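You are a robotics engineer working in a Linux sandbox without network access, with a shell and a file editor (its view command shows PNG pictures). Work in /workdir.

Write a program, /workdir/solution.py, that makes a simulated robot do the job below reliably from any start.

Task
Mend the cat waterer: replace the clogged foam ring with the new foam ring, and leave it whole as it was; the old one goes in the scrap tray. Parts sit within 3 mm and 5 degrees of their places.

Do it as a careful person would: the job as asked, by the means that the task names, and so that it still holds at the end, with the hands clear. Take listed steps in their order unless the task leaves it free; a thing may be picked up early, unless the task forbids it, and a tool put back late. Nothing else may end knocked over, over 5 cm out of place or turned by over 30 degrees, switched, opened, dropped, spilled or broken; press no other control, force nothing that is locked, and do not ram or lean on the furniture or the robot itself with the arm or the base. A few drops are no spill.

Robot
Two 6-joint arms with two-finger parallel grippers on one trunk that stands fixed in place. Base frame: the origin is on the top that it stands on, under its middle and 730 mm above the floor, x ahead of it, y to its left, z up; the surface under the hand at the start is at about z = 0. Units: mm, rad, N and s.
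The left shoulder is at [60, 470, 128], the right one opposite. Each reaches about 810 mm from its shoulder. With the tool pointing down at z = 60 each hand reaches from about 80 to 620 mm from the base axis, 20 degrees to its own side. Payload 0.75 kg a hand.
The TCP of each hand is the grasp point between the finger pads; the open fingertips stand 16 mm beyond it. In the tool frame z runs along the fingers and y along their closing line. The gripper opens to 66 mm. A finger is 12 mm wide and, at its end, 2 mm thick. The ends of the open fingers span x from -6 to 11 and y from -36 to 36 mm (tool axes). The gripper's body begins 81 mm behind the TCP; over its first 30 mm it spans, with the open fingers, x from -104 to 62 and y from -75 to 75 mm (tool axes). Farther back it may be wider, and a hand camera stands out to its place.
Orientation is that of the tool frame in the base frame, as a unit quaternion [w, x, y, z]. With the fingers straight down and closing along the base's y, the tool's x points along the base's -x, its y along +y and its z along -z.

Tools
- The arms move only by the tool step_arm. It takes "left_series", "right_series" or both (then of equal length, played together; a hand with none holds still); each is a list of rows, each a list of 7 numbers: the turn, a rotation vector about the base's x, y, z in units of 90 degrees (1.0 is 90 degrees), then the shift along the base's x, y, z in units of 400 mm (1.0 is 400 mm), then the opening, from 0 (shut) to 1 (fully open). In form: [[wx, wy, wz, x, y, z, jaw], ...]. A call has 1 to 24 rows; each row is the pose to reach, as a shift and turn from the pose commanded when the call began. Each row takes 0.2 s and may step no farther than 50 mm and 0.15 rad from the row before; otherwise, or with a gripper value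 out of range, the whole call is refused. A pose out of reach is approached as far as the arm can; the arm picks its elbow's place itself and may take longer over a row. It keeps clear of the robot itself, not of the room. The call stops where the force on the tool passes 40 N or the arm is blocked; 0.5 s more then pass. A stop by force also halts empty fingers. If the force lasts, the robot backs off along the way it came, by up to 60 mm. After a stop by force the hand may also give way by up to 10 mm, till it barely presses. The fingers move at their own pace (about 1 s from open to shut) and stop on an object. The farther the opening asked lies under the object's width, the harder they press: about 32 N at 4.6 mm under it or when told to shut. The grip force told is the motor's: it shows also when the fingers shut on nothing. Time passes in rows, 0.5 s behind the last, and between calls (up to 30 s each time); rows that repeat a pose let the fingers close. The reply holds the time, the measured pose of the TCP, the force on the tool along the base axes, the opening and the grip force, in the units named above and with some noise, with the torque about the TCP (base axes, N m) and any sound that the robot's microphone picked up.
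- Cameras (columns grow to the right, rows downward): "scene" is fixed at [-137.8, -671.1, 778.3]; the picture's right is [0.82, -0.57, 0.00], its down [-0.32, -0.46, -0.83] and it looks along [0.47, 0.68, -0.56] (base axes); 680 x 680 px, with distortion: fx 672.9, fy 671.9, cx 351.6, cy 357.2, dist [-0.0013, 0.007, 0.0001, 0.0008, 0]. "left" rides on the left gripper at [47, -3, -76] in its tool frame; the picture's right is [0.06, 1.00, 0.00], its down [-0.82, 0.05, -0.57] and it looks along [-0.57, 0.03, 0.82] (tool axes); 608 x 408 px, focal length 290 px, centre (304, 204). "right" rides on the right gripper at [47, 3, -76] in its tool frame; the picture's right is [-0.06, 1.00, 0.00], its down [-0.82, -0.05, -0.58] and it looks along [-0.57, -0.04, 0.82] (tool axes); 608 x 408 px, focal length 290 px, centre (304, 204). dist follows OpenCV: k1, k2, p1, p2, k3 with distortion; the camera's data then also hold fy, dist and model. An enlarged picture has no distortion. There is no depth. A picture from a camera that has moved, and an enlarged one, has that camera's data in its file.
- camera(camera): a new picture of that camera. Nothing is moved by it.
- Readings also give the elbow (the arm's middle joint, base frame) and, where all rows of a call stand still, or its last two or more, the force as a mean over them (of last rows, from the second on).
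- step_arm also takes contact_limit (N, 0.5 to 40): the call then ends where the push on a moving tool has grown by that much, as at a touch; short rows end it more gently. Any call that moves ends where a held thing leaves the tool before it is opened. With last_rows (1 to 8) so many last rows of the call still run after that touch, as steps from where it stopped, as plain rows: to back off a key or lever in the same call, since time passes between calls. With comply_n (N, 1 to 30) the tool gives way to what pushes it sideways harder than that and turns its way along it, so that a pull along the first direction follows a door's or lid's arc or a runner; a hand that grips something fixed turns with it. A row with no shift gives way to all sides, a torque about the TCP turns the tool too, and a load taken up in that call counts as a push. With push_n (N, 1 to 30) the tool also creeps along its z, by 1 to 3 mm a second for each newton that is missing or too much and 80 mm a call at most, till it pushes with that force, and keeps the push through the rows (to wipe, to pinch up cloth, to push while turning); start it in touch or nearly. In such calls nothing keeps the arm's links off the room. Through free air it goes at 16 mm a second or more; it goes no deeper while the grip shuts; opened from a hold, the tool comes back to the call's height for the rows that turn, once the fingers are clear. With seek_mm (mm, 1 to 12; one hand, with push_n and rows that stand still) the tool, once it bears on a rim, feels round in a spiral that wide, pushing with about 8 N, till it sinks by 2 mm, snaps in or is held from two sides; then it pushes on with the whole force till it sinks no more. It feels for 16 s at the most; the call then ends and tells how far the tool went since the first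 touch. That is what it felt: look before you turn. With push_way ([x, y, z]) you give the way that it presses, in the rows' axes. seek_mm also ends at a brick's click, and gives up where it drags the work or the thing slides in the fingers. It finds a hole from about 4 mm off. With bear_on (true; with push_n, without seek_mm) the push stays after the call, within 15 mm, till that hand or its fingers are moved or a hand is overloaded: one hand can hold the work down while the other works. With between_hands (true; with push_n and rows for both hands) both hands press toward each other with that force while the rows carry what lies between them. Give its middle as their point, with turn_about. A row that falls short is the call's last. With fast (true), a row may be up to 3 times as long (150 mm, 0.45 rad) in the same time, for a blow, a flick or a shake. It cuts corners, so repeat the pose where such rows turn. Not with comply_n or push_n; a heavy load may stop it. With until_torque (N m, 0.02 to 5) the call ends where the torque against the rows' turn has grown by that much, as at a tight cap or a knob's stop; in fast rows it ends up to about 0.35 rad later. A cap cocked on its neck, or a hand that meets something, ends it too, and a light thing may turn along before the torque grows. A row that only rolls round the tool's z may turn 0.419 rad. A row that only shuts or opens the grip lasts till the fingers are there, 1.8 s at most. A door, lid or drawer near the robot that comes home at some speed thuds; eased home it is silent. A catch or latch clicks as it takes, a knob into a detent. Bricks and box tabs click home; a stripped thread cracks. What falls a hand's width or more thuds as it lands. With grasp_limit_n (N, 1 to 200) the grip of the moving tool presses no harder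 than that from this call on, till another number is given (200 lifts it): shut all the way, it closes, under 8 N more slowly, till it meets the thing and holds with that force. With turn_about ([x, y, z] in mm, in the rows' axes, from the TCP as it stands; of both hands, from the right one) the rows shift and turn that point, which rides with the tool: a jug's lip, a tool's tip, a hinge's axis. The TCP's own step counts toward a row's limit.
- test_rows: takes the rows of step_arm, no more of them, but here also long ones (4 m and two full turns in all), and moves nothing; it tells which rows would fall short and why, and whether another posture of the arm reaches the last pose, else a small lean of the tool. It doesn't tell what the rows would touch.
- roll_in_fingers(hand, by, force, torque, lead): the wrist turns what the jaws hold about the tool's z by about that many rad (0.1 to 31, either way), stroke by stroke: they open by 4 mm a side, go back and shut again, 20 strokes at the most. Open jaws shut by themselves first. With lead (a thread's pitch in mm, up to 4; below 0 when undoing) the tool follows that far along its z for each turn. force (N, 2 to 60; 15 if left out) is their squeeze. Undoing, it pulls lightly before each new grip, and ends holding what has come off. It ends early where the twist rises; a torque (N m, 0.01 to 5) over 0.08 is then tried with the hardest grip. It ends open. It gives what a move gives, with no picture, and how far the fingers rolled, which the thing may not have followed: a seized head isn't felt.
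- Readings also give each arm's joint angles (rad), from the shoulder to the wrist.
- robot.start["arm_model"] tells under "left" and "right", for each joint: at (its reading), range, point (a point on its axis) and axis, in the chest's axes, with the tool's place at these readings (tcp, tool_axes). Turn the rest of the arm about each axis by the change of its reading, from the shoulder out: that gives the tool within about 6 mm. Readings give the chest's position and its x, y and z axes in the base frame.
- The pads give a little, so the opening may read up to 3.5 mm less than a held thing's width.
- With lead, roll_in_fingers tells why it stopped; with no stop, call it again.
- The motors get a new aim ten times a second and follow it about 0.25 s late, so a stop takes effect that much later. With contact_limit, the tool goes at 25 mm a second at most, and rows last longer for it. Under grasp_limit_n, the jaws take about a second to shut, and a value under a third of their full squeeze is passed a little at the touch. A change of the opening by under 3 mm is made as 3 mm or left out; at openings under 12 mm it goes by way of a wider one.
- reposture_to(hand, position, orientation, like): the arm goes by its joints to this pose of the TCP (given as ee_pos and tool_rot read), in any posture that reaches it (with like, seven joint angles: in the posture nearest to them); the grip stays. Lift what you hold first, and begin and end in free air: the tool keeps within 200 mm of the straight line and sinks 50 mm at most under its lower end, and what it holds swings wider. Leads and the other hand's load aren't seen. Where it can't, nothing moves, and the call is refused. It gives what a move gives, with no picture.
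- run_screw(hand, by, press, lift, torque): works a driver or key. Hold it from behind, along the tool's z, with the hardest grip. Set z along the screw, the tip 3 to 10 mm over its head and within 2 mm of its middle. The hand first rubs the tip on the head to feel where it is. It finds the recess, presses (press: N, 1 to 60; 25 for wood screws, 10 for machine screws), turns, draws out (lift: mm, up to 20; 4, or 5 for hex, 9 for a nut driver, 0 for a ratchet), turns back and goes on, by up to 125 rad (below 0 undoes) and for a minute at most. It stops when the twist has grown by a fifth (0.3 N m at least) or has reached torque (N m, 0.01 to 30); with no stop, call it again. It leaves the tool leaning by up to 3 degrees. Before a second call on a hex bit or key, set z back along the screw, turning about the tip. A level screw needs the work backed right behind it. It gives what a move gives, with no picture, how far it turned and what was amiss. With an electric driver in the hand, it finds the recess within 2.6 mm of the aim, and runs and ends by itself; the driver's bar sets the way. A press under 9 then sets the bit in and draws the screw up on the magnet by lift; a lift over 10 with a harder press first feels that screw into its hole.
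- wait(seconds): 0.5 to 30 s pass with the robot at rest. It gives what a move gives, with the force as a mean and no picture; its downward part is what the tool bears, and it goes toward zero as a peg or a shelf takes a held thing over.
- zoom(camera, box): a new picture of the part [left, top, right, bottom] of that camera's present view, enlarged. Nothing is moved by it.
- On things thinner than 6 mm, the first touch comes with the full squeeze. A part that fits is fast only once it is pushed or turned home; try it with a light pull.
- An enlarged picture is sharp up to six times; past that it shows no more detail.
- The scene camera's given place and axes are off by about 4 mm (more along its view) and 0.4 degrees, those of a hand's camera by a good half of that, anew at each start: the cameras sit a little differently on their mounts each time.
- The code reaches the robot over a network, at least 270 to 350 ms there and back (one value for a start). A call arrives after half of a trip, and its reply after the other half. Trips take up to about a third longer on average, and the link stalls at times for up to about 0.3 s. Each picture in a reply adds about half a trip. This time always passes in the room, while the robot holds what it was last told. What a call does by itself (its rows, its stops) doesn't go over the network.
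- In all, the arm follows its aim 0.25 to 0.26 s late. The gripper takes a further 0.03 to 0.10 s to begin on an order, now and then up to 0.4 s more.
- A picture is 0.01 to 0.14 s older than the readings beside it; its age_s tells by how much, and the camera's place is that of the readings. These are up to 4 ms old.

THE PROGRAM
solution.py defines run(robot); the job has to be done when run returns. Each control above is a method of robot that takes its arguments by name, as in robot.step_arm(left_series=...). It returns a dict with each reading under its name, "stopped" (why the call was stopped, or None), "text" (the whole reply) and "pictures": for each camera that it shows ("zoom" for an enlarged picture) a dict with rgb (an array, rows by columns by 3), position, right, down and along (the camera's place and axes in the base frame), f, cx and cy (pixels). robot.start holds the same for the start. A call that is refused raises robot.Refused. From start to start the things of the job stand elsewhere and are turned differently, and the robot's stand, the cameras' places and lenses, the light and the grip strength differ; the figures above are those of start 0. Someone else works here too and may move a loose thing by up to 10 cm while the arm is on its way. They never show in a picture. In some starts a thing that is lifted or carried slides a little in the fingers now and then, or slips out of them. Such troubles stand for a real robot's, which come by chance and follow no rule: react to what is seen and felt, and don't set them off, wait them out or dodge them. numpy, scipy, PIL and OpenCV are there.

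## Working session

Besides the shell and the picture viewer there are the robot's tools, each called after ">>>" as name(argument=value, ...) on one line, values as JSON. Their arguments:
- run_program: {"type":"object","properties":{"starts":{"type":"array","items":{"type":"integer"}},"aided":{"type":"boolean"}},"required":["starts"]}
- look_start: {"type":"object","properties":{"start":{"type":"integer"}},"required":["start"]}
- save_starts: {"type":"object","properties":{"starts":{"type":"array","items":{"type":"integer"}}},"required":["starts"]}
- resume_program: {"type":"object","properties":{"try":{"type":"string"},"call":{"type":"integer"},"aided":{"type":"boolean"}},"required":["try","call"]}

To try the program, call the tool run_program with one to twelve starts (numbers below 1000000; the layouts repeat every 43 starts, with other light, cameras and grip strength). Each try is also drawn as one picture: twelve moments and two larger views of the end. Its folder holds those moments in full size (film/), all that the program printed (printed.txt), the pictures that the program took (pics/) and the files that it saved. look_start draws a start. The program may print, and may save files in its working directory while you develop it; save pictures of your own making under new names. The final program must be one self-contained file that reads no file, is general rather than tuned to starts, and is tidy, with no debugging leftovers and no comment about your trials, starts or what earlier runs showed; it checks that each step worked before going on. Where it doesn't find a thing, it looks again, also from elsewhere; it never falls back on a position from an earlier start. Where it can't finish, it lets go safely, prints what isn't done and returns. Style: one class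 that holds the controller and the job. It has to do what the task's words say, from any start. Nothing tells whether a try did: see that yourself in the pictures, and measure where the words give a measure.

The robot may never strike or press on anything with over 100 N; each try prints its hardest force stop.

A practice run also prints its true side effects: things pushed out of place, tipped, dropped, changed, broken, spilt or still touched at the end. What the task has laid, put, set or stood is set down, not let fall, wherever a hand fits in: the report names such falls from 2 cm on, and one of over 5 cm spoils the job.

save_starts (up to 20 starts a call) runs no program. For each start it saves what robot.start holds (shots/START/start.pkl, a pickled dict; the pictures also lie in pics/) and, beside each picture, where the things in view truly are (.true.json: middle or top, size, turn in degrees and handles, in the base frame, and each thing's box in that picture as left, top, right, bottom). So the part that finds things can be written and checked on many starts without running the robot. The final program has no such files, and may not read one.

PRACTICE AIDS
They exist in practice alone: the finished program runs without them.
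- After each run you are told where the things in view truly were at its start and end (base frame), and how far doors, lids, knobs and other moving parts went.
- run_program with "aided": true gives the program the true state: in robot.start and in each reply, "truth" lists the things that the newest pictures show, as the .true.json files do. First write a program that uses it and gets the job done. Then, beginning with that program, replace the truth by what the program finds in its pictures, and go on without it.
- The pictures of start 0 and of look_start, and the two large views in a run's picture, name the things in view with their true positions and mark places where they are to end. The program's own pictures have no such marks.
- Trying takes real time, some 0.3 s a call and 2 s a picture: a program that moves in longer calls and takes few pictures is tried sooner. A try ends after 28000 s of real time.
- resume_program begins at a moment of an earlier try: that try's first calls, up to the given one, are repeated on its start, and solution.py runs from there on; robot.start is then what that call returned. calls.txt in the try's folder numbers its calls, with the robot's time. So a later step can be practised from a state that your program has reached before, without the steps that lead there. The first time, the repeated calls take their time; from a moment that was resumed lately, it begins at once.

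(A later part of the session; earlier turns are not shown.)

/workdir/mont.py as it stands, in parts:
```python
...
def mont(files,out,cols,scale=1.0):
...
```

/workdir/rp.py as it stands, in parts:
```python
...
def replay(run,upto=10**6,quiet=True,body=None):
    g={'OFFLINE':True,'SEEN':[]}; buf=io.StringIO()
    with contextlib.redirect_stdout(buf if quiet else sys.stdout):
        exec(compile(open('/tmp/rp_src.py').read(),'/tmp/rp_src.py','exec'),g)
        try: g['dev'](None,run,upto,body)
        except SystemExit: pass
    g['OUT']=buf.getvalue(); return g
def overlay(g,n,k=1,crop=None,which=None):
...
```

```bash
cd /workdir && cat src/c_vision.py src/d_arm.py
```

```text
# ---------------------------------------------------------------- pictures

def make_view(picture, change=np.eye(4), shift=np.zeros(3)):
    """A picture with its camera's pose, corrected by a change in base axes and a shift on its mount."""
    rgb = np.ascontiguousarray(picture["rgb"], np.uint8)
    pose = frame_of_axes(picture["position"], [picture["right"], picture["down"], picture["along"]])
    return SimpleNamespace(rgb=rgb, pose=change @ pose @ frame(shift), f=float(picture["f"]), maps={},
                           centre=np.array([picture["cx"], picture["cy"]]) - 0.5,
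                           free=np.ones(rgb.shape[:2], np.float32))


def project(view, points):
    local = (points - view.pose[:3, 3]) @ view.pose[:3, :3]
    return local[..., :2] / np.maximum(local[..., 2:], 1.0) * view.f + view.centre


def sample(image, pixels):
    """The values of an image at these pixels; zero outside it."""
    flat = np.clip(pixels, -9, 9999).reshape(-1, 2).astype(np.float32)
    values = cv2.remap(image, np.resize(flat, (len(flat) // 1000 + 1, 1000, 2)), None, cv2.INTER_LINEAR)
    return values.reshape(-1, *image.shape[2:])[:len(flat)].reshape(pixels.shape[:-1] + image.shape[2:])


def slopes(view, blur):
    """The structure tensor of the picture's colours, relative to the brightness around."""
    if blur not in view.maps:
        smooth = cv2.GaussianBlur(view.rgb.astype(np.float32), (0, 0), blur)
        dx, dy = (cv2.Sobel(smooth, -1, i, 1 - i, scale=blur / 8) for i in (1, 0))
        gain = view.free / (cv2.GaussianBlur(smooth.mean(2), (0, 0), 8) + 30) ** 2
        view.maps[blur] = np.dstack([(dx * dx).mean(2), (dx * dy).mean(2), (dy * dy).mean(2)]) * gain[..., None]
    return view.maps[blur]


def contrast(view, pixels, normals, blur):
    """How strongly the colour changes across these normals."""
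    tensor, nx, ny = sample(slopes(view, blur), pixels), normals[..., 0], normals[..., 1]
    across = tensor[..., 0] * nx * nx + 2 * tensor[..., 1] * nx * ny + tensor[..., 2] * ny * ny
    along = tensor[..., 0] + tensor[..., 2] - across
    return np.sqrt(np.maximum(across - 2 * along, 0))


def colour_mask(view, name):
    if name not in view.maps:
        hue, width, least = COLOURS[name]
        hsv = cv2.cvtColor(cv2.GaussianBlur(view.rgb, (0, 0), 0.8).astype(np.float32) / 255, cv2.COLOR_RGB2HSV)
        near = np.abs((hsv[..., 0] - hue + 180) % 360 - 180) < width
        view.maps[name] = (near & (hsv[..., 1] > least) & (hsv[..., 2] > 0.08)) * view.free
    return view.maps[name]


def hidden(solids, points, eye):
    """Which points these solid rings hide from the eye."""
    ray, out = eye - points, np.zeros(len(points), bool)
    rise = np.where(np.abs(ray[:, 2]) < 1e-6, 1e-6, ray[:, 2])
    nearest = -(points[:, :2] * ray[:, :2]).sum(1) / ((ray[:, :2] ** 2).sum(1) + 1e-9)
    for r0, r1, z0, z1 in solids:
        ends = np.sort((np.array([[z0 + 0.6], [z1 - 0.6]]) - points[:, 2]) / rise, axis=0).clip(0, 1)
        a, b, c = (norm(points[:, :2] + ray[:, :2] * s[:, None], axis=1) for s in (*ends, nearest.clip(*ends)))
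        out |= (ends[1] > ends[0]) & (c < r1 - 0.3) & (np.maximum(a, b) > r0 + 0.3)
    return out


def outline(view, shape, pose, edges, others=()):
    """Of these edges and the shape's walls, the points that nothing hides, and their normals in the picture."""
    eye = placed(inv(pose), view.pose[:3, 3])
    for r, z0, z1 in shape.walls if edges is not shape.pattern else ():
        side = np.arccos(min(1, r / (norm(eye[:2]) + 1e-6)))
        for a in np.arctan2(eye[1], eye[0]) + np.array([side, -side] if side > 0.5 else []):
            x, y = r * np.cos(a), r * np.sin(a)
            edges = np.vstack([edges, line((x, y, z0), (x, y, z1), int(z1 - z0) // 3)])
    edges = edges[~hidden(shape.solids, edges[:, :3], eye)]
    for solids, place in others:
        local = inv(place)
        edges = edges[~hidden(solids, placed(local @ pose, edges[:, :3]), placed(local, view.pose[:3, 3]))]
    points = edges[:, :3]
    way = project(view, placed(pose, points + 0.1 * edges[:, 3:])) - project(view, placed(pose, points))
    return points, way[:, ::-1] * [-1, 1] / (norm(way, axis=1, keepdims=True) + 1e-9)


def search(view, shape, pose, shifts, others=(), blur=1.6):
    """The shift of a pose at which the shape's plain edges and colours fit best, and how well."""
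    points, normals = outline(view, shape, pose, shape.edges, others)
    score = np.ones(len(shifts))
    for name, spots in shape.tints:
        pixels = project(view, placed(pose, spots) + shifts[:, None])
        share = sample(colour_mask(view, name), pixels).sum(1) / (sample(view.free, pixels).sum(1) + 1)
        score *= np.minimum(1, 2 * share)
    keep, thin = score > 0.3, slice(None, None, len(points) // 200 + 1)
    if not keep.any() or len(points) < 8:
        return 0.0, pose
    pixels = project(view, placed(pose, points[thin]) + shifts[keep, None])
    strength, seen = contrast(view, pixels, normals[thin], blur), sample(view.free, pixels).sum(1)
    score = score[keep] * (strength / (strength + 0.03)).sum(1) / (seen + 0.25 * pixels.shape[1])
    return score.max(), moved(pose, shifts[keep][score.argmax()])


def align_pattern(view, shape, pose, others):
    """The pose turned about its axis, by the least angle, till its slots, spokes or petals fit."""
    def score(turned):
        points, normals = outline(view, shape, turned, shape.pattern, others)
        pixels = project(view, placed(turned, points))
        strength = contrast(view, pixels, normals, 1.6)
        return (strength / (strength + 0.05)).sum() / (sample(view.free, pixels).sum() + 5)
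    return max((pose @ frame(turn=(0, 0, a)) for a in span(np.pi / shape.fold, 1.2 * DEG)), key=score)


def match(view, shape, pose, reach, others):
    """For each edge point in sight, how far off along its normal the picture shows an edge, and how clearly."""
    points, normals = outline(view, shape, pose, np.vstack([shape.edges, shape.pattern]), others)
    pixels = project(view, placed(pose, points))
    seen = sample(view.free, pixels) > 0.99
    points, normals, pixels, steps = points[seen], normals[seen], pixels[seen], span(reach + 0.5, 0.5)
    strength = contrast(view, pixels[:, None] + normals[:, None] * steps[:, None], normals[:, None], 0.8)
    before, here, after = strength[:, :-2], strength[:, 1:-1], strength[:, 2:]
    clear = ((here >= before) & (here > after) & (here > 0.006)) * here / (here + 0.02)
    best = np.arange(len(points)), (clear * np.exp(-(steps[1:-1] / reach) ** 2)).argmax(1)
    bend = np.minimum(before[best] - 2 * here[best] + after[best], -1e-9)
    off = steps[1:-1][best[1]] + np.clip(0.25 * (before[best] - after[best]) / bend, -0.5, 0.5)
    return points, normals, off, clear[best]


def refine(view, shape, pose, spread, others=(), reaches=(5, 3, 2, 1.5)):
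    """Fits a pose to the picture's edges; spread tells how far (mm, rad) it may be off.
    Gives the pose and the share of the outline that the picture bears out."""
    middle = frame((0, 0, shape.edges[:, 2].mean()))
    pose = first = pose @ middle
    spread, quality = np.array(spread, float), 0.0
    for reach in reaches:
        points, normals, off, clear = match(view, shape, pose @ inv(middle), reach, others)
        if len(points) < 20:
            return pose @ inv(middle), 0.0
        points = points - middle[:3, 3]

        def across(candidate):
            return (project(view, placed(candidate, points)) * normals).sum(1)
        target = across(pose) + off
        nudges = np.diag([0.1, 0.1, 0.1, 1e-3, 1e-3, 1e-3])
        slope = np.array([(across(moved(pose, n[:3], n[3:])) - across(pose)) / n.sum() for n in nudges]).T
        for _ in range(5):
            miss = target - across(pose)
            weight = clear ** 2 / (1 + (4 * miss / reach) ** 2) * min(1, 150 / len(points))
            step = np.linalg.solve(slope.T * weight @ slope + np.diag(spread ** -2),
                                   slope.T * weight @ miss + between(pose, first) / spread ** 2)
            pose = moved(pose, step[:3], step[3:])
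        quality = (np.minimum(1, 2 * clear) * np.exp(-(miss / 0.8) ** 2)).sum() / (len(points) + 10)
    return pose @ inv(middle), quality


def locate(view, shape, guess, reach, spread, others=()):
    """The pose of a shape within reach of a guess, and the share of its outline that the picture bears out."""
    step = 2.2 * norm(placed(guess, shape.edges[:, :3]).mean(0) - view.pose[:3, 3]) / view.f
    count = int(np.ceil(reach / 45))
    tiles = (np.arange(count) * 2 + 1 - count) * reach / count
    shifts = grid(span(reach / count, step), span(reach / count, step), span(spread[2], 2 * step))
    finds = [search(view, shape, moved(guess, tile), shifts, others) for tile in grid(tiles, tiles, [0])]
    best = guess, 0.0
    for score, pose in sorted(finds, key=lambda find: -find[0])[:3]:
        if score > 0:
            pose = align_pattern(view, shape, pose, others) if shape.fold else pose
            best = max(best, refine(view, shape, pose, spread, others), key=lambda fit: fit[1])
    return best


def locate_scrap_tray(view):
    """The pose of the red tray's rim, or None."""
    xs, ys = np.arange(-100, 800, 2.0), np.arange(-500, 900, 2.0)
    red = sample(colour_mask(view, "red"), project(view, grid(xs, ys, [30]))).reshape(len(xs), -1) > 0.5
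    red = cv2.morphologyEx(red.astype(np.uint8), cv2.MORPH_CLOSE, np.ones((5, 5)))
    best, pose = 0.7, None
    for blob in cv2.findContours(red, cv2.RETR_EXTERNAL, cv2.CHAIN_APPROX_SIMPLE)[0]:
        (j, i), size, _ = cv2.minAreaRect(blob)
        short, long = 2 * min(size), 2 * max(size)
        fill = 4 * cv2.contourArea(blob) / (short * long + 1)
        if 85 < short < 145 and 105 < long < 165 and fill > best:
            best, pose = fill, frame((xs[0] + 2 * i, ys[0] + 2 * j, 30))
    return pose


def map_clutter(views, waterer):
    """For each cell of the bench, how far the views show it as other than bare and even: 0 to 1."""
    cells, total, count = grid(FLOOR_X, FLOOR_Y, [BOARD / 2]), 0.1, 0.1
    for view in views:
        pixels, tensor = project(view, cells), slopes(view, 1.6)
        behind = hidden([(0, 95, 0, 85), (0, 35, 0, 145)], placed(inv(waterer), cells), placed(inv(waterer), view.pose[:3, 3]))
        seen = sample(view.free, pixels) * ~behind
        total = total + seen * np.clip(np.sqrt(sample(tensor[..., 0] + tensor[..., 2], pixels)) / 0.03 - 0.7, 0, 1)
        count = count + seen
    return (total / count).reshape(len(FLOOR_X), -1).astype(np.float32)


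# ---------------------------------------------------------------- the arms' model

JOINTS = [0, 1, 3, 4, 5, 6]
PLAY = np.array([4.0, 19.0, 9.5, 5.5, 5.5, 5.0]) * 1e-3     # half the dead band that friction gives each joint, rad
STILL = np.array([0.6, 1.2, 1.2, 1.5, 1.2, 2.5]) * 1e-3     # smaller joint moves are left out
STIFFNESS = np.array([180, 180, 300, 75, 75, 30]) * 1e3     # N mm / rad


def make_arm(name, start):
    """An arm's geometry and state. Its true joint angles are q + skew; to rest at q it is aimed at q + sag,
    give or take the play."""
    model, chest = start["arm_model"][name], np.array(start["chest position"])
    axes = np.array(model["axis"])[JOINTS]
    return SimpleNamespace(
        name=name, zero=np.array(model["at"])[JOINTS], limits=np.array(model["range"])[JOINTS],
        axes=axes / norm(axes, axis=1, keepdims=True), points=np.array(model["point"])[JOINTS] + chest,
        tool=frame_of_axes(model["tcp"] + chest, model["tool_axes"]), skew=np.zeros(6), mount=None,
        play=PLAY.copy(), sag=np.zeros(6), way=np.zeros(6), jaw=1.0, holds=None)


def forward(arm, q):
    """The tool's pose and the Jacobian at the joint angles q."""
    chain, axes, points = np.eye(4), [], []
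    for axis, point, angle in zip(arm.axes, arm.points, q - arm.zero):
        axes.append(chain[:3, :3] @ axis)
        points.append(placed(chain, point))
        chain = frame(points[-1], axes[-1] * angle) @ frame(-points[-1]) @ chain
    pose = chain @ arm.tool
    return pose, np.c_[np.cross(axes, pose[:3, 3] - points), axes].T


def solve(arm, pose, q):
    """Joint angles near q that put the tool at this pose, or as near as they get."""
    weight = np.array([1, 1, 1, 200, 200, 200.0])
    for _ in range(30):
        now, jacobian = forward(arm, q)
        miss, jacobian = weight * between(now, pose), weight[:, None] * jacobian
        if np.abs(miss).max() < 0.01:
            break
        step = np.linalg.solve(jacobian.T @ jacobian + 25 * np.eye(6), jacobian.T @ miss)
        q = q + step / max(1, np.abs(step).max() / 0.3)
    return q


def plan(arm, poses):
    """Joint aims that lead the tool through these poses in spite of the friction, and each joint's last way."""
    q, held, lag, way, aims = arm.q, arm.q, arm.aim - arm.q - arm.sag, np.zeros(6), []
    for pose in poses:
        q = solve(arm, pose, q + arm.skew) - arm.skew
        moves = np.abs(q - held) > STILL
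        way = np.where(moves, np.sign(q - held), way)
        held = np.where(moves | (way * (q - held) > 0), q, held)
        lag = np.where(way != 0, way * arm.play, np.clip(lag, -0.5 * arm.play, 0.5 * arm.play))
        aims.append(held + arm.sag + lag)
    return aims, way


def learn(arm, before, ways):
    """Updates the middle and the width of each dead band after a move through free air."""
    lag, travel = arm.aim - arm.q, arm.q - before
    short = np.abs(travel).max() < 0.12
    for j, way in enumerate(ways):
        slid = way != 0 and (abs(travel[j]) > 0.0015 or not short)
        beyond = way * (lag[j] - arm.sag[j]) - arm.play[j]
        if slid or (way != 0 and beyond > 0):
            if short and way * arm.way[j] < 0:
                arm.play[j] = np.clip(arm.play[j] + 0.3 * beyond, 0.4 * PLAY[j], 3 * PLAY[j])
            arm.sag[j] = lag[j] - way * arm.play[j]
        if slid or not short:
            arm.way[j] = way


def fit_skew(arm, sights, place, doubt):
    """The joints' offsets and the waterer's pose that agree best with these sights of it, each one a pair of
    joint angles and its pose in the tool frame. It stands upright, within doubt (mm) of this place."""
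    def misses(x):
        out = [x[:6] / 0.04, x[6:] / doubt]
        for q, seen in sights:
            pose = forward(arm, q + x[:6])[0] @ seen
            noise = (norm(seen[:3, 3]) / 200) ** 2
            miss = np.r_[(placed(pose, [0, 0, 70.0]) - [0, 0, 70] - place - x[6:]) / 0.8, pose[:2, 2] / 0.002] / noise
            out.append(miss / (1 + miss @ miss / 50) ** 0.25)
        return np.concatenate(out)
    x = least_squares(misses, np.r_[arm.skew, 0, 0, 0], x_scale=[0.01] * 6 + [3] * 3).x
    return x[:6], place + x[6:]
```

```bash
cd /workdir && cat src/e_job.py
```

```text
# ---------------------------------------------------------------- the controller and the job

BOARD = 9.0                                             # height of the project board's top
REACH = 525.0                                           # how far from its shoulder a hand works with the fingers down
GOOD = 0.40                                             # a fit counts if the picture bears out this share of it
LEVEL = [9, 9, 3, 0.7 * DEG, 0.7 * DEG, 8 * DEG]        # how far off the pose of a standing thing may be
IN_HAND = [6, 2, 5, 1.5 * DEG, 4 * DEG, 8 * DEG]        # and that of a thing between the fingers
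FLOOR_X, FLOOR_Y = np.arange(0, 560, 5.0), np.arange(-200, 700, 5.0)


class WatererRepair:
    """Controls both arms and mends the waterer. A try at one step that has to be begun anew raises
    InterruptedError; what ends the job raises RuntimeError."""

    def __init__(self, robot):
        self.robot = robot
        self.left, self.right = self.arms = [make_arm(name, robot.start) for name in ("left", "right")]
        self.read(robot.start)
        for arm in self.arms:
            arm.aim, arm.rest = arm.q, arm.pose
        self.parts = make_parts()
        self.basin, self.old_ring, self.new_ring, self.riser, self.tray, self.carbon, self.lid, self.flower = self.parts
        self.stack = [part for part in self.parts if part is not self.new_ring]
        self.fast = [self.riser, self.flower]
        self.scrap = self.clutter = None

    # ------------------------------------------------------------ moving

    def read(self, reply):
        self.text = reply.get("text", "")
        for arm in self.arms:
            w, x, y, z = reply[arm.name + "_tool_rot"]
            told = frame(reply[arm.name + "_ee_pos"], Rotation.from_quat([x, y, z, w]).as_rotvec())
            arm.q = solve(arm, told, np.array(reply[arm.name + "_joint angles"])[JOINTS])
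            arm.pose, arm.gap = forward(arm, arm.q + arm.skew)[0], reply[arm.name + "_finger_gap"]

    def heard(self, sound):
        return any(sound in told for told in self.text.splitlines() if told.startswith("heard"))

    def send(self, arm, aims, **options):
        """Plays joint aims as rows of step_arm. Tells why the arm was stopped, if it was."""
        queue = [arm.aim]
        for aim in aims:
            step = between(forward(arm, queue[-1])[0], forward(arm, aim)[0])
            queue += list(np.linspace(queue[-1], aim, int(max(norm(step[:3]) / 45, norm(step[3:]) / 0.13)) + 2)[1:])
        for first in range(0, len(queue) - 1, 24):
            chunk = np.array(queue[first:first + 25])
            poses = [forward(arm, aim)[0] for aim in chunk]
            steps = [between(poses[0], pose) for pose in poses[1:]]
            rows = [np.r_[step[3:] / (np.pi / 2), step[:3] / 400, arm.jaw].tolist() for step in steps]
            reply = self.robot.step_arm(**{arm.name + "_series": rows}, **options)
            self.read(reply)
            stopped, arm.aim = reply["stopped"], chunk[-1]
            if stopped:
                arm.aim = arm.q
                if "row's line" in stopped:
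                    way = steps[-1][:3] - steps[len(steps) // 2 - 1][:3]
                    ahead = [(pose - forward(arm, arm.q)[0])[:3, 3] @ way for pose in poses]
                    arm.aim = np.array([np.interp(0, np.maximum.accumulate(ahead), joint) for joint in chunk.T])
                break
        if arm.holds and (arm.gap < 0.5 * arm.holds.width or "left the tool" in (stopped or "")):
            raise InterruptedError(f"The {arm.holds.name} slipped from the fingers")
        return stopped

    def move(self, arm, *goals, step=30, **options):
        """Leads the tool straight through these poses, step mm a row. Tells why it was stopped, if it was."""
        poses = [arm.pose]
        for goal in goals:
            start, way = poses[-1], between(poses[-1], goal)
            count = int(max(norm(way[:3]) / step, norm(way[3:]) / 0.09)) + 1
            poses += [moved(start, way[:3] * i / count, way[3:] * i / count) for i in range(1, count + 1)]
        before, (aims, ways) = arm.q, plan(arm, poses[1:])
        stopped = self.send(arm, aims, **options)
        if not stopped:
            learn(arm, before, ways)
        return stopped

    def travel(self, arm, goal, level=BOARD + 180, step=30):
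        """Takes the tool to a pose: up to a safe level, across and down."""
        route = [goal]
        if norm(between(arm.pose, goal)[:2]) > 20:
            route = [at_height(pose, level) for pose in (arm.pose, goal) if pose[2, 3] < level - 5] + route
        if self.move(arm, *route, step=step):
            raise InterruptedError(f"The {arm.name} hand met something on its way")

    def settle(self, arm, goal, within=1.0):
        for _ in range(4):
            miss = between(arm.pose, goal)
            if norm(miss[:2]) < within and abs(miss[2]) < 3 * within and norm(miss[3:]) < within * DEG:
                return
            self.move(arm, goal, step=8)

    def lower(self, arm, goal, beyond, limit=6, slack=2.0):
        """Lowers the tool to a pose, or a little beyond, till it touches. Gives the height left above the pose."""
        for _ in range(4):
            before = arm.pose[2, 3]
            stopped = self.move(arm, moved(goal, (0, 0, -beyond)), step=3.5, contact_limit=limit)
            if not stopped or arm.pose[2, 3] < goal[2, 3] + slack or arm.pose[2, 3] > before - 1:
                break
        return arm.pose[2, 3] - goal[2, 3]

    def load(self, arm, rest, force):
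        """Bends the soft arm from the joint angles rest so that the tool pulls up, or presses down, with this force."""
        bend = forward(arm, rest)[1][2] * force / STIFFNESS
        aim = rest + arm.sag + bend + np.clip(3 * bend, -arm.play, arm.play)
        self.send(arm, list(np.linspace(arm.aim, aim, 5)[1:]) + [aim] * 2)

    def set_jaw(self, arm, gap, **options):
        arm.jaw = min(1.0, gap / 66)
        self.send(arm, [arm.aim] * 2, **options)

    # ------------------------------------------------------------ seeing

    def look(self, arm):
        """A view from a hand's camera, in true base axes and with the fingers masked."""
        picture = self.robot.camera(camera=arm.name)["pictures"][arm.name]
        change = arm.pose @ inv(forward(arm, arm.q)[0])
        if arm.mount is None:
            view = make_view(picture, change)
            seen, quality = locate(view, fingertips(arm.gap), arm.pose, 8, [4, 4, 9, 1e-4, 1e-4, 1e-4])
            if quality < 0.6:
                return view
            arm.mount = between(seen, arm.pose)[:3] @ view.pose[:3, :3]
        view = make_view(picture, change, arm.mount)
        for side in (-1, 1):
            hull = cv2.convexHull(project(view, placed(arm.pose, finger(side, arm.gap, 75))).round().astype(np.int32))
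            cv2.fillConvexPoly(view.free, hull, 0)
            cv2.polylines(view.free, [hull], True, 0, 8)
        return view

    def scene(self):
        return make_view(self.robot.camera(camera="scene")["pictures"]["scene"])

    def beside(self, *parts):
        """The other parts that may hide some of these."""
        return [(other.solids, other.pose) for other in self.parts if other not in parts and other.pose is not None
                and norm(other.pose[:2, 3] - parts[0].pose[:2, 3]) < 60]

    def note_waterer(self, pose):
        for part in self.stack:
            part.pose = pose

    def sight(self, view, part, reach):
        """Finds a part in a view, within reach of where it was, and notes its pose. Tells whether it was there."""
        if part not in self.stack:
            spread = np.multiply(LEVEL, [1, 1, 1 if reach < 50 else 3, 1, 1, 1])
            pose, quality = locate(view, part, part.pose, reach, spread, self.beside(part))
            if quality > GOOD:
                part.pose = pose
            return quality > GOOD
        whole, quality = locate(view, joined(self.stack), frame(self.basin.pose[:3, 3]), reach, LEVEL)
        if quality < GOOD:
            return False
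        self.note_waterer(whole)
        core = [member for member in self.stack if member in (self.basin, self.riser)]
        spread = [2, 2, 0.3, 0.1 * DEG, 0.1 * DEG, 0.1 * DEG] if self.lid in self.stack else LEVEL
        self.basin.pose = refine(view, joined(core), whole, spread, self.beside(*core), (4, 3, 2, 1.5))[0]
        if part is not self.basin:
            part.pose = locate(view, part, frame(whole[:3, 3]), 3, LEVEL, self.beside(part))[0]
        return True

    def above(self, part, rise, back=0.0, aside=0.0, arm=None):
        """A pose of the tool over the grip on a part, from which its camera sees the part."""
        pos = placed(part.pose, np.array([0, 0, part.grip])) + [-back, aside, rise]
        if part in self.stack:
            pos[2] = max(pos[2], part.pose[2, 3] + self.stack[-1].top + 25)
        return hand_pose(self.within_reach(arm or self.left, pos))

    @staticmethod
    def within_reach(arm, pos):
        away = pos[:2] - arm.points[0, :2]
        most = REACH + 25 - max(0, pos[2] - 190) * 0.75
        return np.r_[arm.points[0, :2] + away * np.clip(norm(away), 190, most) / norm(away), pos[2]]

    def find(self, arm, part):
        """Looks for a part where it was, then from other places and with the scene camera."""
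        for rise, back, aside in (90, 40, 0), (190, 150, 0), (170, 110, 110), (170, 110, -110), (120, 20, 0):
            self.travel(arm, self.above(part, rise, back, aside, arm))
            view = self.look(arm)
            if self.sight(view, part, 15) or self.sight(view, part, 135):
                return
        self.travel(arm, arm.rest)
        if not self.sight(self.scene(), part, 270):
            raise RuntimeError(f"the {part.name} was not found")

    def find_scrap_tray(self):
        """Looks down on the scrap tray where it was, then from other places and with the scene camera."""
        for back, aside in (60, 0), (170, 0), (130, 120), (130, -120), (60, 0):
            self.travel(self.left, hand_pose(self.within_reach(self.left, self.scrap[:3, 3] + [-back, aside, 250])))
            pose = locate_scrap_tray(self.look(self.left))
            if pose is not None:
                self.scrap = pose
                return
        pose = locate_scrap_tray(self.scene())
        if pose is None:
            raise RuntimeError("the scrap tray was not found")
        self.scrap = pose

    def calibrate(self, arm, stations, doubt):
        """Looks at the waterer from these poses relative to it, and works out the offsets of the arm's joints.
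        Gives the views, in the corrected axes."""
        views, sights, place = [], [], np.r_[self.basin.pose[:2, 3], BOARD]
        for station in stations:
            self.travel(arm, moved(station, self.basin.pose[:3, 3]))
            view = self.look(arm)
            views.append((view, arm.q, inv(arm.pose) @ view.pose))
            pose, loose = frame(self.basin.pose[:3, 3]), 1 if sights else 5
            for reach in 135 if loose > 1 else 45, 10:
                spread = np.multiply(LEVEL, [1, 1, loose, 2 * loose, 2 * loose, 1])
                pose, quality = locate(view, joined(self.stack), pose, reach, spread)
            if quality > GOOD and arm.mount is not None:
                sights.append((arm.q, inv(arm.pose) @ pose))
                arm.skew, found = fit_skew(arm, sights, place, [doubt, doubt, 0.5])
                arm.pose = forward(arm, arm.q + arm.skew)[0]
                if arm is self.left:
                    self.note_waterer(frame(found))
        if len(sights) < 2:
            raise InterruptedError(f"The {arm.name} hand's camera did not see the waterer well")
        for view, q, camera in views:
            view.pose = forward(arm, q + arm.skew)[0] @ camera
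        return [view for view, _, _ in views]

    def survey(self):
        """Finds the things, calibrates both arms on the waterer and maps where the bench is bare."""
        scene, middle = self.scene(), frame((300, 50, BOARD))
        whole = joined(self.stack)
        whole.tints = whole.tints[:1]
        self.note_waterer(frame(locate(scene, whole, middle, 350, LEVEL)[0][:3, 3]))
        self.new_ring.pose = locate(scene, self.new_ring, moved(middle, (0, 0, -self.new_ring.foot)), 350, LEVEL)[0]
        views = self.calibrate(self.left, [hand_pose((-80, 20, 250)), hand_pose((-150, 250, 340)),
                                           hand_pose((-290, 70, 340)), hand_pose((-30, 0, 180))], 8)
        for view in [scene] + views:
            pose = locate_scrap_tray(view)
            self.scrap = self.scrap if pose is None else pose
        self.clutter = map_clutter(views, self.basin.pose)
        self.travel(self.left, self.above(self.basin, 300, 80, 150))
        self.calibrate(self.right, [hand_pose((-70, -190, 230), 70 * DEG, 10 * DEG),
                                    hand_pose((-60, -130, 170), 65 * DEG, 30 * DEG)], 1)
        self.stand_by()

    def stand_by(self):
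        self.travel(self.right, hand_pose(self.basin.pose[:3, 3] + [-110, -330, 230], 65 * DEG, 30 * DEG))

    # ------------------------------------------------------------ handling

    def free_spot(self, part, arms):
        """A bare place for a part that these arms reach, leaving room for the bigger parts still to come off."""
        spots = grid(FLOOR_X, FLOOR_Y)
        taken = [(other.pose[:2, 3], other.room) for other in self.parts
                 if other is self.basin or other not in self.stack + [part] and other.pose is not None]
        taken += [(self.scrap[:2, 3], 70), (np.zeros(2), 70)] + [(arm.points[0, :2], 110) for arm in self.arms]
        ranges = np.array([norm(spots - arm.points[0, :2], axis=1) for arm in arms])
        usable = (ranges.max(0) < REACH) & (ranges.min(0) > 200)
        later = [other for other in self.stack[2:] if other.room > part.room]
        for each in sorted(later, key=lambda other: -other.room) + [part]:
            room = np.min([norm(spots - place, axis=1) - size for place, size in taken], axis=0) - each.room
            disc = cv2.getStructuringElement(cv2.MORPH_ELLIPSE, (2 * int(each.room / 5) + 1,) * 2).astype(np.float32)
            rough = cv2.filter2D(self.clutter, -1, disc).ravel()
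            cost = rough + 5 * np.maximum(0, 18 - room) + 0.1 * norm(spots - taken[0][0], axis=1)
            spot = spots[np.where(usable & (room > 0), cost, 1e6 - room + 1e6 * ~usable).argmin()]
            taken.append((spot, each.room))
        return frame((*spot, BOARD - part.foot))

    @staticmethod
    def grip_on(part):
        """The tool's pose on a part."""
        return part.pose @ hand_pose((0, 0, part.grip), part.twist) @ frame((-PAD, 0, 0))

    def hold_down(self):
        """Bears down on the waterer with the right hand's shut fingers: on the steel top, else on the basin's rim."""
        arm, centre = self.right, self.basin.pose[:3, 3]
        radius, height, back = (48, 73.5, 0) if self.lid in self.stack else (80, 69.5, 14)
        yaw = np.arctan2(*(centre - arm.points[0])[1::-1])
        goal = frame(centre, (0, 0, yaw)) @ hand_pose((-radius, 0, height), 0, 66 * DEG)
        goal = goal @ frame((-PAD - 4.6 - 0.19 * back, 0, back - 16))
        arm.jaw = 0.0
        self.move(arm, moved(goal, (-60 * np.cos(yaw), -60 * np.sin(yaw), 70)), moved(goal, (0, 0, 25)))
        self.move(arm, moved(goal, (0, 0, 10)), step=4)
        if abs(self.lower(arm, goal, 10, slack=5)) > 7:
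            raise InterruptedError("The right hand did not come to rest on the waterer")
        rest = arm.q
        self.load(arm, rest, -20)
        return rest

    def let_up(self, rest):
        self.load(self.right, rest, 0)
        self.move(self.right, moved(self.right.pose, (0, 0, 20)), step=5)
        self.right.jaw = 1.0
        self.stand_by()

    def pull_loose(self, part):
        arm, rest, start = self.left, self.left.q, self.left.pose[2, 3]
        for force in range(6, 31, 3):
            self.load(arm, rest, force)
            if self.heard("pop"):
                self.fast.remove(part)
                return
            if arm.pose[2, 3] > start + 10:
                break
        self.load(arm, rest, 0)
        raise InterruptedError(f"The {part.name} did not come loose")

    def clear_level(self, arm):
        """The height of the tool at which what it holds passes over everything."""
        foot = placed(arm.held, np.array([0, 0, arm.holds.foot]))
        return BOARD + (136 if self.riser in self.stack else 100) + foot[2]

    def take(self, arm, part):
        """Grips a part and lifts it clear."""
        arm.jaw = 1.0
        self.find(arm, part)
        rest = self.hold_down() if part in self.fast else None
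        for _ in range(3):
            goal, before = self.grip_on(part), part.pose
            hover = at_height(goal, self.above(part, 45)[2, 3])
            self.move(arm, hover)
            if not self.sight(self.look(arm), part, 15):
                raise InterruptedError(f"The {part.name} is no longer where it was")
            if norm(between(before, part.pose)[:3]) < 5:
                break
        goal, arm.jaw = self.grip_on(part), min(1.0, (part.width + 22) / 66)
        self.settle(arm, at_height(goal, hover[2, 3] - 8))
        if self.lower(arm, goal, 0, limit=8) > 3:
            raise InterruptedError(f"The fingers met something on their way round the {part.name}")
        self.settle(arm, goal, 1.3)
        self.set_jaw(arm, 0, grasp_limit_n=part.squeeze)
        if abs(arm.gap - part.width) > 6:
            raise InterruptedError(f"The grip on the {part.name} failed")
        arm.holds, arm.held = part, inv(arm.pose) @ part.pose
        if part in self.fast:
            self.pull_loose(part)
        if part in self.stack:
            self.stack.remove(part)
            part.heading = heading(part.pose)
        self.move(arm, at_height(goal, max(self.clear_level(arm), goal[2, 3] + 25)), step=10)
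        if rest is not None:
            self.let_up(rest)

    def gauge(self, arm):
        """Measures how the part sits between the fingers."""
        part = arm.holds
        pose, quality = locate(self.look(arm), part, arm.pose @ arm.held, 8, IN_HAND)
        if quality > GOOD:
            arm.held = inv(arm.pose) @ pose
        return quality > GOOD

    def release(self, arm):
        """Opens the fingers and draws them straight up, clear of the part."""
        part, arm.holds = arm.holds, None
        part.pose = arm.pose @ arm.held
        self.set_jaw(arm, part.width + 22)
        self.move(arm, at_height(arm.pose, self.above(part, 55)[2, 3]), step=10)
        arm.jaw = 1.0

    def set_down(self, arm, spot):
        """Stands the part in the hand on a spot, and checks that it stands there."""
        part = arm.holds
        spot = spot @ frame(turn=(0, 0, heading(arm.pose @ arm.held)))
        self.travel(arm, moved(spot @ inv(arm.held), (0, 0, 30)), self.clear_level(arm), step=25)
        self.gauge(arm)
        goal = spot @ inv(arm.held)
        self.move(arm, moved(goal, (0, 0, 9)), step=5)
        if self.lower(arm, goal, 18, slack=4) > 12:
            raise InterruptedError(f"Something lies under the {part.name}")
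        self.release(arm)
        if not self.sight(self.look(arm), part, 15):
            self.find(arm, part)

    def push_home(self, part):
        arm, rest = self.left, self.left.q
        for force in range(10, 31, 4):
            self.load(arm, rest, -force)
            if self.heard("click"):
                break
        self.load(arm, arm.q, 0)
        self.fast.append(part)

    def put_in(self, part):
        """Lowers the part in the hand onto its place in the waterer, and checks that it sits there."""
        arm, seat = self.left, self.basin.pose @ frame(turn=(0, 0, part.heading - heading(self.basin.pose)))
        if part in (self.carbon, self.lid):
            seat = moved(seat, between(seat, self.stack[-1].pose)[:3] * [0.5, 0.5, 0])
        entry = (122 if self.riser in self.stack else 51) + 7 - part.foot
        self.travel(arm, moved(seat @ inv(arm.held), (0, 0, entry + 8)), self.clear_level(arm), step=25)
        if not self.gauge(arm):
            raise InterruptedError(f"The {part.name} was not seen in the hand")
        goal = seat @ inv(arm.held)
        self.settle(arm, moved(goal, (0, 0, entry)), 0.7)
        left = self.lower(arm, goal, 5)
        if left > (14 if part in (self.riser, self.flower) else 3):
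            raise InterruptedError(f"The {part.name} caught {left:.0f} mm above its place")
        if part in (self.riser, self.flower):
            self.push_home(part)
        self.stack.append(part)
        self.release(arm)
        if not self.sight(self.look(arm), part, 15):
            self.find(arm, part)

    # ------------------------------------------------------------ the job

    def take_off(self, part):
        self.take(self.left, part)
        self.set_down(self.left, self.free_spot(part, [self.left]))

    def scrap_old_ring(self):
        self.find_scrap_tray()
        self.take(self.left, self.old_ring)
        self.set_down(self.left, at_height(self.scrap, BOARD + 4 - self.old_ring.foot))

    def fetch_new_ring(self):
        if norm(self.new_ring.pose[:2, 3] - self.left.points[0, :2]) > REACH + 15:
            self.take(self.right, self.new_ring)
            self.set_down(self.right, self.free_spot(self.new_ring, self.arms))
            self.stand_by()

    def put_on(self, part):
        if part is self.new_ring:
            self.fetch_new_ring()
            self.travel(self.left, self.above(self.basin, 130))
            self.sight(self.look(self.left), self.basin, 15)
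        self.take(self.left, part)
        self.put_in(part)

    def mend(self):
        self.survey()
        for part in self.flower, self.lid, self.carbon, self.tray, self.riser:
            self.take_off(part)
        self.scrap_old_ring()
        for part in self.new_ring, self.riser, self.tray, self.carbon, self.lid, self.flower:
            self.put_on(part)
        for arm in self.arms:
            self.travel(arm, arm.rest)


def run(robot):
    WatererRepair(robot).mend()
```

```bash
cd /workdir && cat src/z_dev.py rp.py lib.py mont.py; ls runs; cat ba3.py
```

```text
# ================================================================ development harness (not part of the final file)
import pickle, sys, traceback, json, time
np.set_printoptions(precision=1, suppress=True, linewidth=220)
TRACE = open('trace.txt', 'w') if not globals().get('OFFLINE') else sys.stdout
def T(*a): print(*a, file=TRACE, flush=True)
class Tape:
    """Logs every call; first replays the calls of an earlier run from its log."""
    def __init__(s, robot, replay=None, upto=0):
        s.r, s.log, s.n, s.upto, s.truth, s.last = robot, [], 0, upto, {}, None
        s.Refused = getattr(robot, 'Refused', KeyError)
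        s.old = pickle.load(open(f'/workdir/runs/{replay}/log.pkl', 'rb')) if replay else None
        s.start = s.keep('start', {}, s.thaw(s.old[0][2]) if replay else dict(robot.start))
    def thaw(s, r):
        r = dict(r); r['pictures'] = {k: {**p, 'rgb': cv2.imdecode(p['png'], 1)} for k, p in r.get('pictures', {}).items()}; return r
    def keep(s, name, kw, r):
        o = dict(r); o['pictures'] = {k: {**{a: b for a, b in p.items() if a != 'rgb'}, 'png': p['png'] if 'png' in p else cv2.imencode('.png', np.asarray(p['rgb'], np.uint8))[1]} for k, p in (r.get('pictures') or {}).items()}
        s.log.append((name, kw, o))
        if 'left_ee_pos' in r: s.last = r
        if o['pictures']: s.truth = {t['name']: t for t in r.get('truth') or []}
        return r
    def __getattr__(s, name):
        def call(**kw):
            s.n += 1
            if s.old and s.n <= s.upto:
                if s.n >= len(s.old): raise SystemExit('end of log')
                assert s.old[s.n][0] == name, (s.n, s.old[s.n][0], name)
                return s.keep(name, s.old[s.n][1], s.thaw(s.old[s.n][2]))
            if s.r is None: raise SystemExit('end of replay')
            return s.keep(name, kw, getattr(s.r, name)(**kw))
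        return call
    def save(s): pickle.dump(s.log, open('log.pkl', 'wb'))
def instrument(job, tape):
    g = globals(); depth = [0]
    def where(): return '/'.join(f.name for f in traceback.extract_stack() if f.name in vars(WatererRepair) and f.name not in ('mend', 'send', 'attempt'))
    send = job.send
    def traced(arm, aims, **kw):
        try: return send(arm, aims, **kw)
        finally:
            r = tape.last; extra = [l for l in r['text'].split('\n') if not l.startswith(('left', 'right', 'time', 'chest', 'stopped'))]
            T(tape.n, arm.name[0].upper(), where(), arm.pose[:3, 3], 'F', r.get(arm.name + '_mean force') or r[arm.name + '_force'], 'gap', arm.gap, r[arm.name + '_grip_force'], (r['stopped'] or '').replace('stopped in ', '').replace('the force on the tool changed by as much as was asked', 'touch')[:60], *extra)
    job.send = traced
    def wrap(name):
        f = g[name]
        def w(view, shape, *a, **k):
            depth[0] += 1
            try: pose, q = f(view, shape, *a, **k)
            finally: depth[0] -= 1
            if not depth[0]:
                t = next((t for n, t in tape.truth.items() if shape.name in n and 'leaflet' not in n), None); e = ''
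                if t and 'centre' in t:
                    ref = job.basin if shape.name == 'waterer' else shape
                    e = 'err %s true yaw %s tilt %s' % (placed(pose, np.array([0, 0, (ref.foot + ref.top) / 2])) - t['centre'], t.get('yaw'), t.get('tilt'))
                T(tape.n, '  see', name, shape.name, pose[:3, 3], np.degrees([-pose[1, 2], pose[0, 2], heading(pose)]), 'q %.2f' % q, e)
                if g.get('SEEN') is not None: SEEN.append((tape.n, view, shape, pose, q, a, k))
            return pose, q
        g[name] = w
    wrap('locate'); wrap('refine')
def dev(robot, replay=None, upto=0, body=None):
    tape = Tape(robot, replay, upto); job = WatererRepair(tape); instrument(job, tape); globals()['JOB'] = job
    try: (body or WatererRepair.mend)(job)
    except Exception: T(traceback.format_exc()[-1500:]); print(traceback.format_exc()[-300:])
    finally:
        if robot is not None: tape.save()
    for a in job.arms: T(a.name, 'skew', a.skew * 1e3, 'mount', a.mount, 'play', a.play * 1e3)
    print('calls', tape.n, 'time', tape.last['time'])
    return job
"""offline replay: from rp import *; replay('014_start17'); then pictures by show(n)"""
import sys,io,os,contextlib
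os.system('cd /workdir; cat src/a_base.py src/b_parts.py src/c_vision.py src/d_arm.py src/e_job.py src/z_dev.py > /tmp/rp_src.py')
from mont import mont
import numpy as np,cv2
def replay(run,upto=10**6,quiet=True,body=None):
    g={'OFFLINE':True,'SEEN':[]}; buf=io.StringIO()
    with contextlib.redirect_stdout(buf if quiet else sys.stdout):
        exec(compile(open('/tmp/rp_src.py').read(),'/tmp/rp_src.py','exec'),g)
        try: g['dev'](None,run,upto,body)
        except SystemExit: pass
    g['OUT']=buf.getvalue(); return g
def overlay(g,n,k=1,crop=None,which=None):
    im=None; L=[e for e in g['SEEN'] if e[0]==n and e[2].name!='fingertips']
    for i,(m,v,sh,T,q,a,kw) in enumerate(L if which is None else [L[w] for w in which]):
        if im is None: im=cv2.resize((v.rgb[...,::-1]*(0.7+0.3*v.free[...,None])+60*(1-v.free[...,None])*np.array([1,0,0])).clip(0,255).astype(np.uint8),None,fx=k,fy=k,interpolation=cv2.INTER_CUBIC)
        oth=next((x for x in a if isinstance(x,list) and x and isinstance(x[0],tuple)),())
        for p in g['project'](v,g['placed'](T,g['outline'](v,sh,T,np.vstack([sh.edges,sh.pattern]),oth)[0])):
            if abs(p).max()<3000: cv2.circle(im,tuple(int(x) for x in ((p+.5)*k-.5)*16),13,[(0,0,255),(0,200,0),(255,0,255),(0,200,255)][i%4],-1,cv2.LINE_AA,4)
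    if crop: im=im[int(crop[1]*k):int(crop[3]*k),int(crop[0]*k):int(crop[2]*k)].copy()
    cv2.putText(im,str(n),(3,14),0,.5,(0,255,255),1); return im
for _f in ('a_base','b_parts','c_vision','d_arm'): exec(open(f'/workdir/src/{_f}.py').read())
import json,pickle,glob,time
from mont import mont
np.set_printoptions(precision=2,suppress=True,linewidth=200)
def draw(v,sh,T,k=2,others=(),im=None,col=(0,0,255)):
    if im is None: im=cv2.resize(v.rgb[...,::-1],None,fx=k,fy=k,interpolation=cv2.INTER_CUBIC)
    for p in project(v,placed(T,outline(v,sh,T,np.vstack([sh.edges,sh.pattern]),others)[0])):
        if abs(p).max()<3000: cv2.circle(im,tuple(int(x) for x in ((p+.5)*k-.5)*16),14,col,-1,cv2.LINE_AA,4)
    return im
def truth_of(s):
    t=json.load(open(f'/workdir/shots/{s}/pics/000_scene.true.json')); t=t if isinstance(t,list) else t['things']; return {x['name']:x for x in t}
import sys,cv2,numpy as np
def mont(files,out,cols,scale=1.0):
    ims=[cv2.imread(f) if isinstance(f,str) else f for f in files]
    ims=[cv2.resize(i,None,fx=scale,fy=scale,interpolation=cv2.INTER_AREA if scale<1 else cv2.INTER_CUBIC) for i in ims]
    h=max(i.shape[0] for i in ims); w=max(i.shape[1] for i in ims)
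    rows=(len(ims)+cols-1)//cols
    M=np.zeros((rows*h,cols*w,3),np.uint8)
    for k,i in enumerate(ims):
        M[k//cols*h:k//cols*h+i.shape[0],k%cols*w:k%cols*w+i.shape[1]]=i
        if isinstance(files[k],str): cv2.putText(M,files[k][-22:],(k%cols*w+3,k//cols*h+12),0,0.4,(0,255,255),1)
    cv2.imwrite(out,M)
if __name__=='__main__':
    mont(sys.argv[4:],sys.argv[1],int(sys.argv[2]),float(sys.argv[3]))
004_start17
005_start17
006_start17
007_start17
008_start17
009_start17
009_start6
010_start17
010_start6
011_start17
012_start17
013_start17
014_start17
exec(open('lib.py').read())
def ba(V,make,p,fixed,rounds=(4,3,2.5,2,1.5),tiltw=0,prior=.1):
    p=np.array(p,float); free=np.ones(len(p),bool); free[list(fixed)]=False; nf=free.sum(); p0=p.copy(); T0=[e[1].copy() for e in V]; pts=lambda s:np.vstack([s.edges,s.pattern])[:,:3]
    for rng in rounds:
        sh=make(p); sh.walls=(); A=pts(sh); M=[]
        for v,T,oth in V:
            P,n,off,w=match(v,sh,T,rng*(v.f/290)**.5,oth); idx=np.array([np.abs(A-x).sum(1).argmin() for x in P]); M.append((idx,n,(project(v,placed(T,P))*n).sum(1)+off,w))
        J=[]
        for i in np.nonzero(free)[0]: q=p.copy(); q[i]+=.01; J.append((pts(make(q))-A)/.01)
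        J=np.array(J)
        def f(x):
            B=A+np.tensordot(x[:nf],J,1); out=[]
            for k,((v,T,_),(idx,n,t,w)) in enumerate(zip(V,M)):
                y=x[nf+6*k:nf+6*k+6]; T=moved(T,y[:3],y[3:]/100); out+=[w*((project(v,placed(T,B[idx]))*n).sum(1)-t)*(290/v.f)**.5,y[5:]*.1,between(T,T0[k])[3:5]*tiltw]
            return np.concatenate(out+[(p[free]+x[:nf]-p0[free])*prior])
        o=least_squares(f,np.zeros(nf+6*len(V)),loss='cauchy',f_scale=rng/5,max_nfev=8); p[free]+=o.x[:nf]
        for k,e in enumerate(V): y=o.x[nf+6*k:nf+6*k+6]; e[1]=moved(e[1],y[:3],y[3:]/100)
    print('  p',p.round(1).tolist()); sh=make(p)
    print('  ',' | '.join('%s %s q%.2f'%(T[:3,3].round(1),np.degrees([-T[1,2],T[0,2]]).round(1),refine(v,sh,T,[9,9,3,.02,.02,.1],oth,reaches=(1.5,))[1]) for v,T,oth in V))
    return sh,p
def circ(c,n=None): return np.vstack([repeated(90 if r>40 else 40,np.array([[r,0,z,0,1,0.]])) for r,z in np.reshape(c,(-1,2))])
def sbars(count,r0,r1,z0,z1,w0,w1): return repeated(count,np.vstack([line((r0,s*w0,z0),(r1,s*w1,z1),3) for s in (-.5,.5)]))
def pet(rc,a,b,z):
    t=np.linspace(-1.7,1.7,11); return repeated(8,np.c_[rc+a*np.cos(t),b*np.sin(t),0*t+z,-1.2*np.sin(t),np.cos(t),0*t])
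```

```bash
cd /workdir && cat > o1.py <<'E'
from rp import *
g=replay('014_start17')
print(g['OUT'][-3500:])
ims=[]
for n in (7,12,14):
    L=[e for e in g['SEEN'] if e[0]==n and e[2].name!='fingertips']
    if not L: continue
    v,T=L[-1][1],L[-1][3]
    c=g['project'](v,g['placed'](T,np.array([0,0,70.])))
    d=np.linalg.norm(T[:3,3]+[0,0,70]-v.pose[:3,3]); r=105*290/d
    k=300/r
    crop=[max(0,c[0]-r),max(0,c[1]-r),c[0]+r,c[1]+r]
    ims.append(overlay(g,n,k,crop,which=[-1]))
mont(ims,'m.png',3,1.0)
E
python3 o1.py
```

```text
. ] q 0.81 err [-1.9 -1.5 -3.5] true yaw 26.0 tilt 0
2 L survey/calibrate/travel/move [275.5 163.7 259.4] F [-1.6, 2.3, -1.6] gap 66.0 0.1 
3   see locate fingertips [277.7 160.5 253.3] [  -0.6   -0.3 -118.1] q 0.76 
3   see locate waterer [344.2 145.5  11.2] [-2.1  2.6  1.7] q 0.71 err [-14.3  -3.2   2.1] true yaw -90.0 tilt 0
3   see locate waterer [344.1 145.5  11.2] [-2.2  2.6 -0.5] q 0.64 err [-14.3  -3.2   2.2] true yaw -90.0 tilt 0
4 L survey/calibrate/travel/move [206.1 397.9 356.2] F [0.0, -1.3, -1.1] gap 66.0 0.0 
5   see locate waterer [357.1 148.    9. ] [-0.  0.  0.] q 0.00 err [-2.9 -2.   0. ] true yaw -90.0 tilt 0
5   see locate waterer [357.1 148.    9. ] [-0.  0.  0.] q 0.00 err [-2.9 -2.   0. ] true yaw -90.0 tilt 0
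6 L survey/calibrate/travel/move [ 66.8 212.1 344.7] F [-0.3, 1.8, -1.7] gap 66.0 0.1 
7   see locate waterer [354.8 149.4  12.4] [-0.3 -1.2  1.4] q 0.46 err [-6.  -0.5  3.4] true yaw -90.0 tilt 0
7   see locate waterer [353.5 149.9  14. ] [-0.1 -1.6  1.5] q 0.47 err [-7.5 -0.1  5. ] true yaw -90.0 tilt 0
8 L survey/calibrate/travel/move [324.9 154.9 187.8] F [-2.4, 2.3, -1.3] gap 66.0 0.0 
9   see locate waterer [354.1 151.    7.8] [-0.   0.3 -0.5] q 0.78 err [-5.7  1.  -1.2] true yaw -90.0 tilt 0
9   see locate waterer [354.1 151.    7.8] [-0.   0.3 -0.5] q 0.78 err [-5.7  1.  -1.2] true yaw -90.0 tilt 0
10 L survey/travel/move [274.1 302.1 313.2] F [1.3, 0.0, -1.9] gap 66.0 0.0 
11 R survey/calibrate/travel/move [283.4 -39.4 233.9] F [-2.5, -4.5, -2.4] gap 66.0 0.1 
12   see locate fingertips [284.  -39.8 233.6] [-8.5  2.7 74.3] q 0.74 
12   see locate waterer [355.6 141.4  18.2] [ 2.7  1.1 -5.8] q 0.42 err [ -3.7 -10.3   9.1] true yaw -90.0 tilt 0
12   see locate waterer [355.6 149.1  14.4] [ 4.9  2.2 -4.8] q 0.49 err [-3.1 -3.9  5.3] true yaw -90.0 tilt 0
13 R survey/calibrate/travel/move [295.6  29.3 179. ] F [1.0, 1.0, 1.3] gap 66.0 0.1 
14   see locate waterer [350.6 158.1   4.3] [-0.1  0.2  0.9] q 0.39 err [-9.3  8.1 -4.7] true yaw -90.0 tilt 0
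14   see locate waterer [350.6 158.5   3.2] [-0.2  0.5 -0.4] q 0.40 err [-9.1  8.6 -5.8] true yaw -90.0 tilt 0
Traceback (most recent call last):
  File "/tmp/rp_src.py", line 938, in dev
    try: (body or WatererRepair.mend)(job)
         ~~~~~~~~~~~~~~~~~~~~~~~~~~~~^^^^^
  File "/tmp/rp_src.py", line 865, in mend
    self.survey()
    ~~~~~~~~~~~^^
  File "/tmp/rp_src.py", line 677, in survey
    self.calibrate(self.right, [hand_pose((-70, -190, 230), 70 * DEG, 10 * DEG),
    ~~~~~~~~~~~~~~^^^^^^^^^^^^^^^^^^^^^^^^^^^^^^^^^^^^^^^^^^^^^^^^^^^^^^^^^^^^^^
  File "/tmp/rp_src.py", line 658, in calibrate
    raise InterruptedError(f"The {arm.name} hand's camera did not see the waterer well")
InterruptedError: The right hand's camera did not see the waterer well

)], 1)
                                ^^^^^^^^^^^^^^^^^^^^^^^^^^^^^^^^^^^^^^^^^^^^^^^^^^^^
  File "/tmp/rp_src.py", line 658, in calibrate
    raise InterruptedError(f"The {arm.name} hand's camera did not see the waterer well")
InterruptedError: The right hand's camera did not see the waterer well

left skew [ 32.7  -6.   23.7 -59.7 -15.3 -18.5] mount [ 3.4  1.8 -6.1] play [ 4.  19.   9.5  5.5  5.5  5. ]
right skew [  45.    74.5 -124.5  -70.1   92.6  -23.4] mount [ 0.7  0.3 -0.1] play [ 4.  19.   9.5  5.5  5.5  5. ]
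calls 14 time 24.1
```

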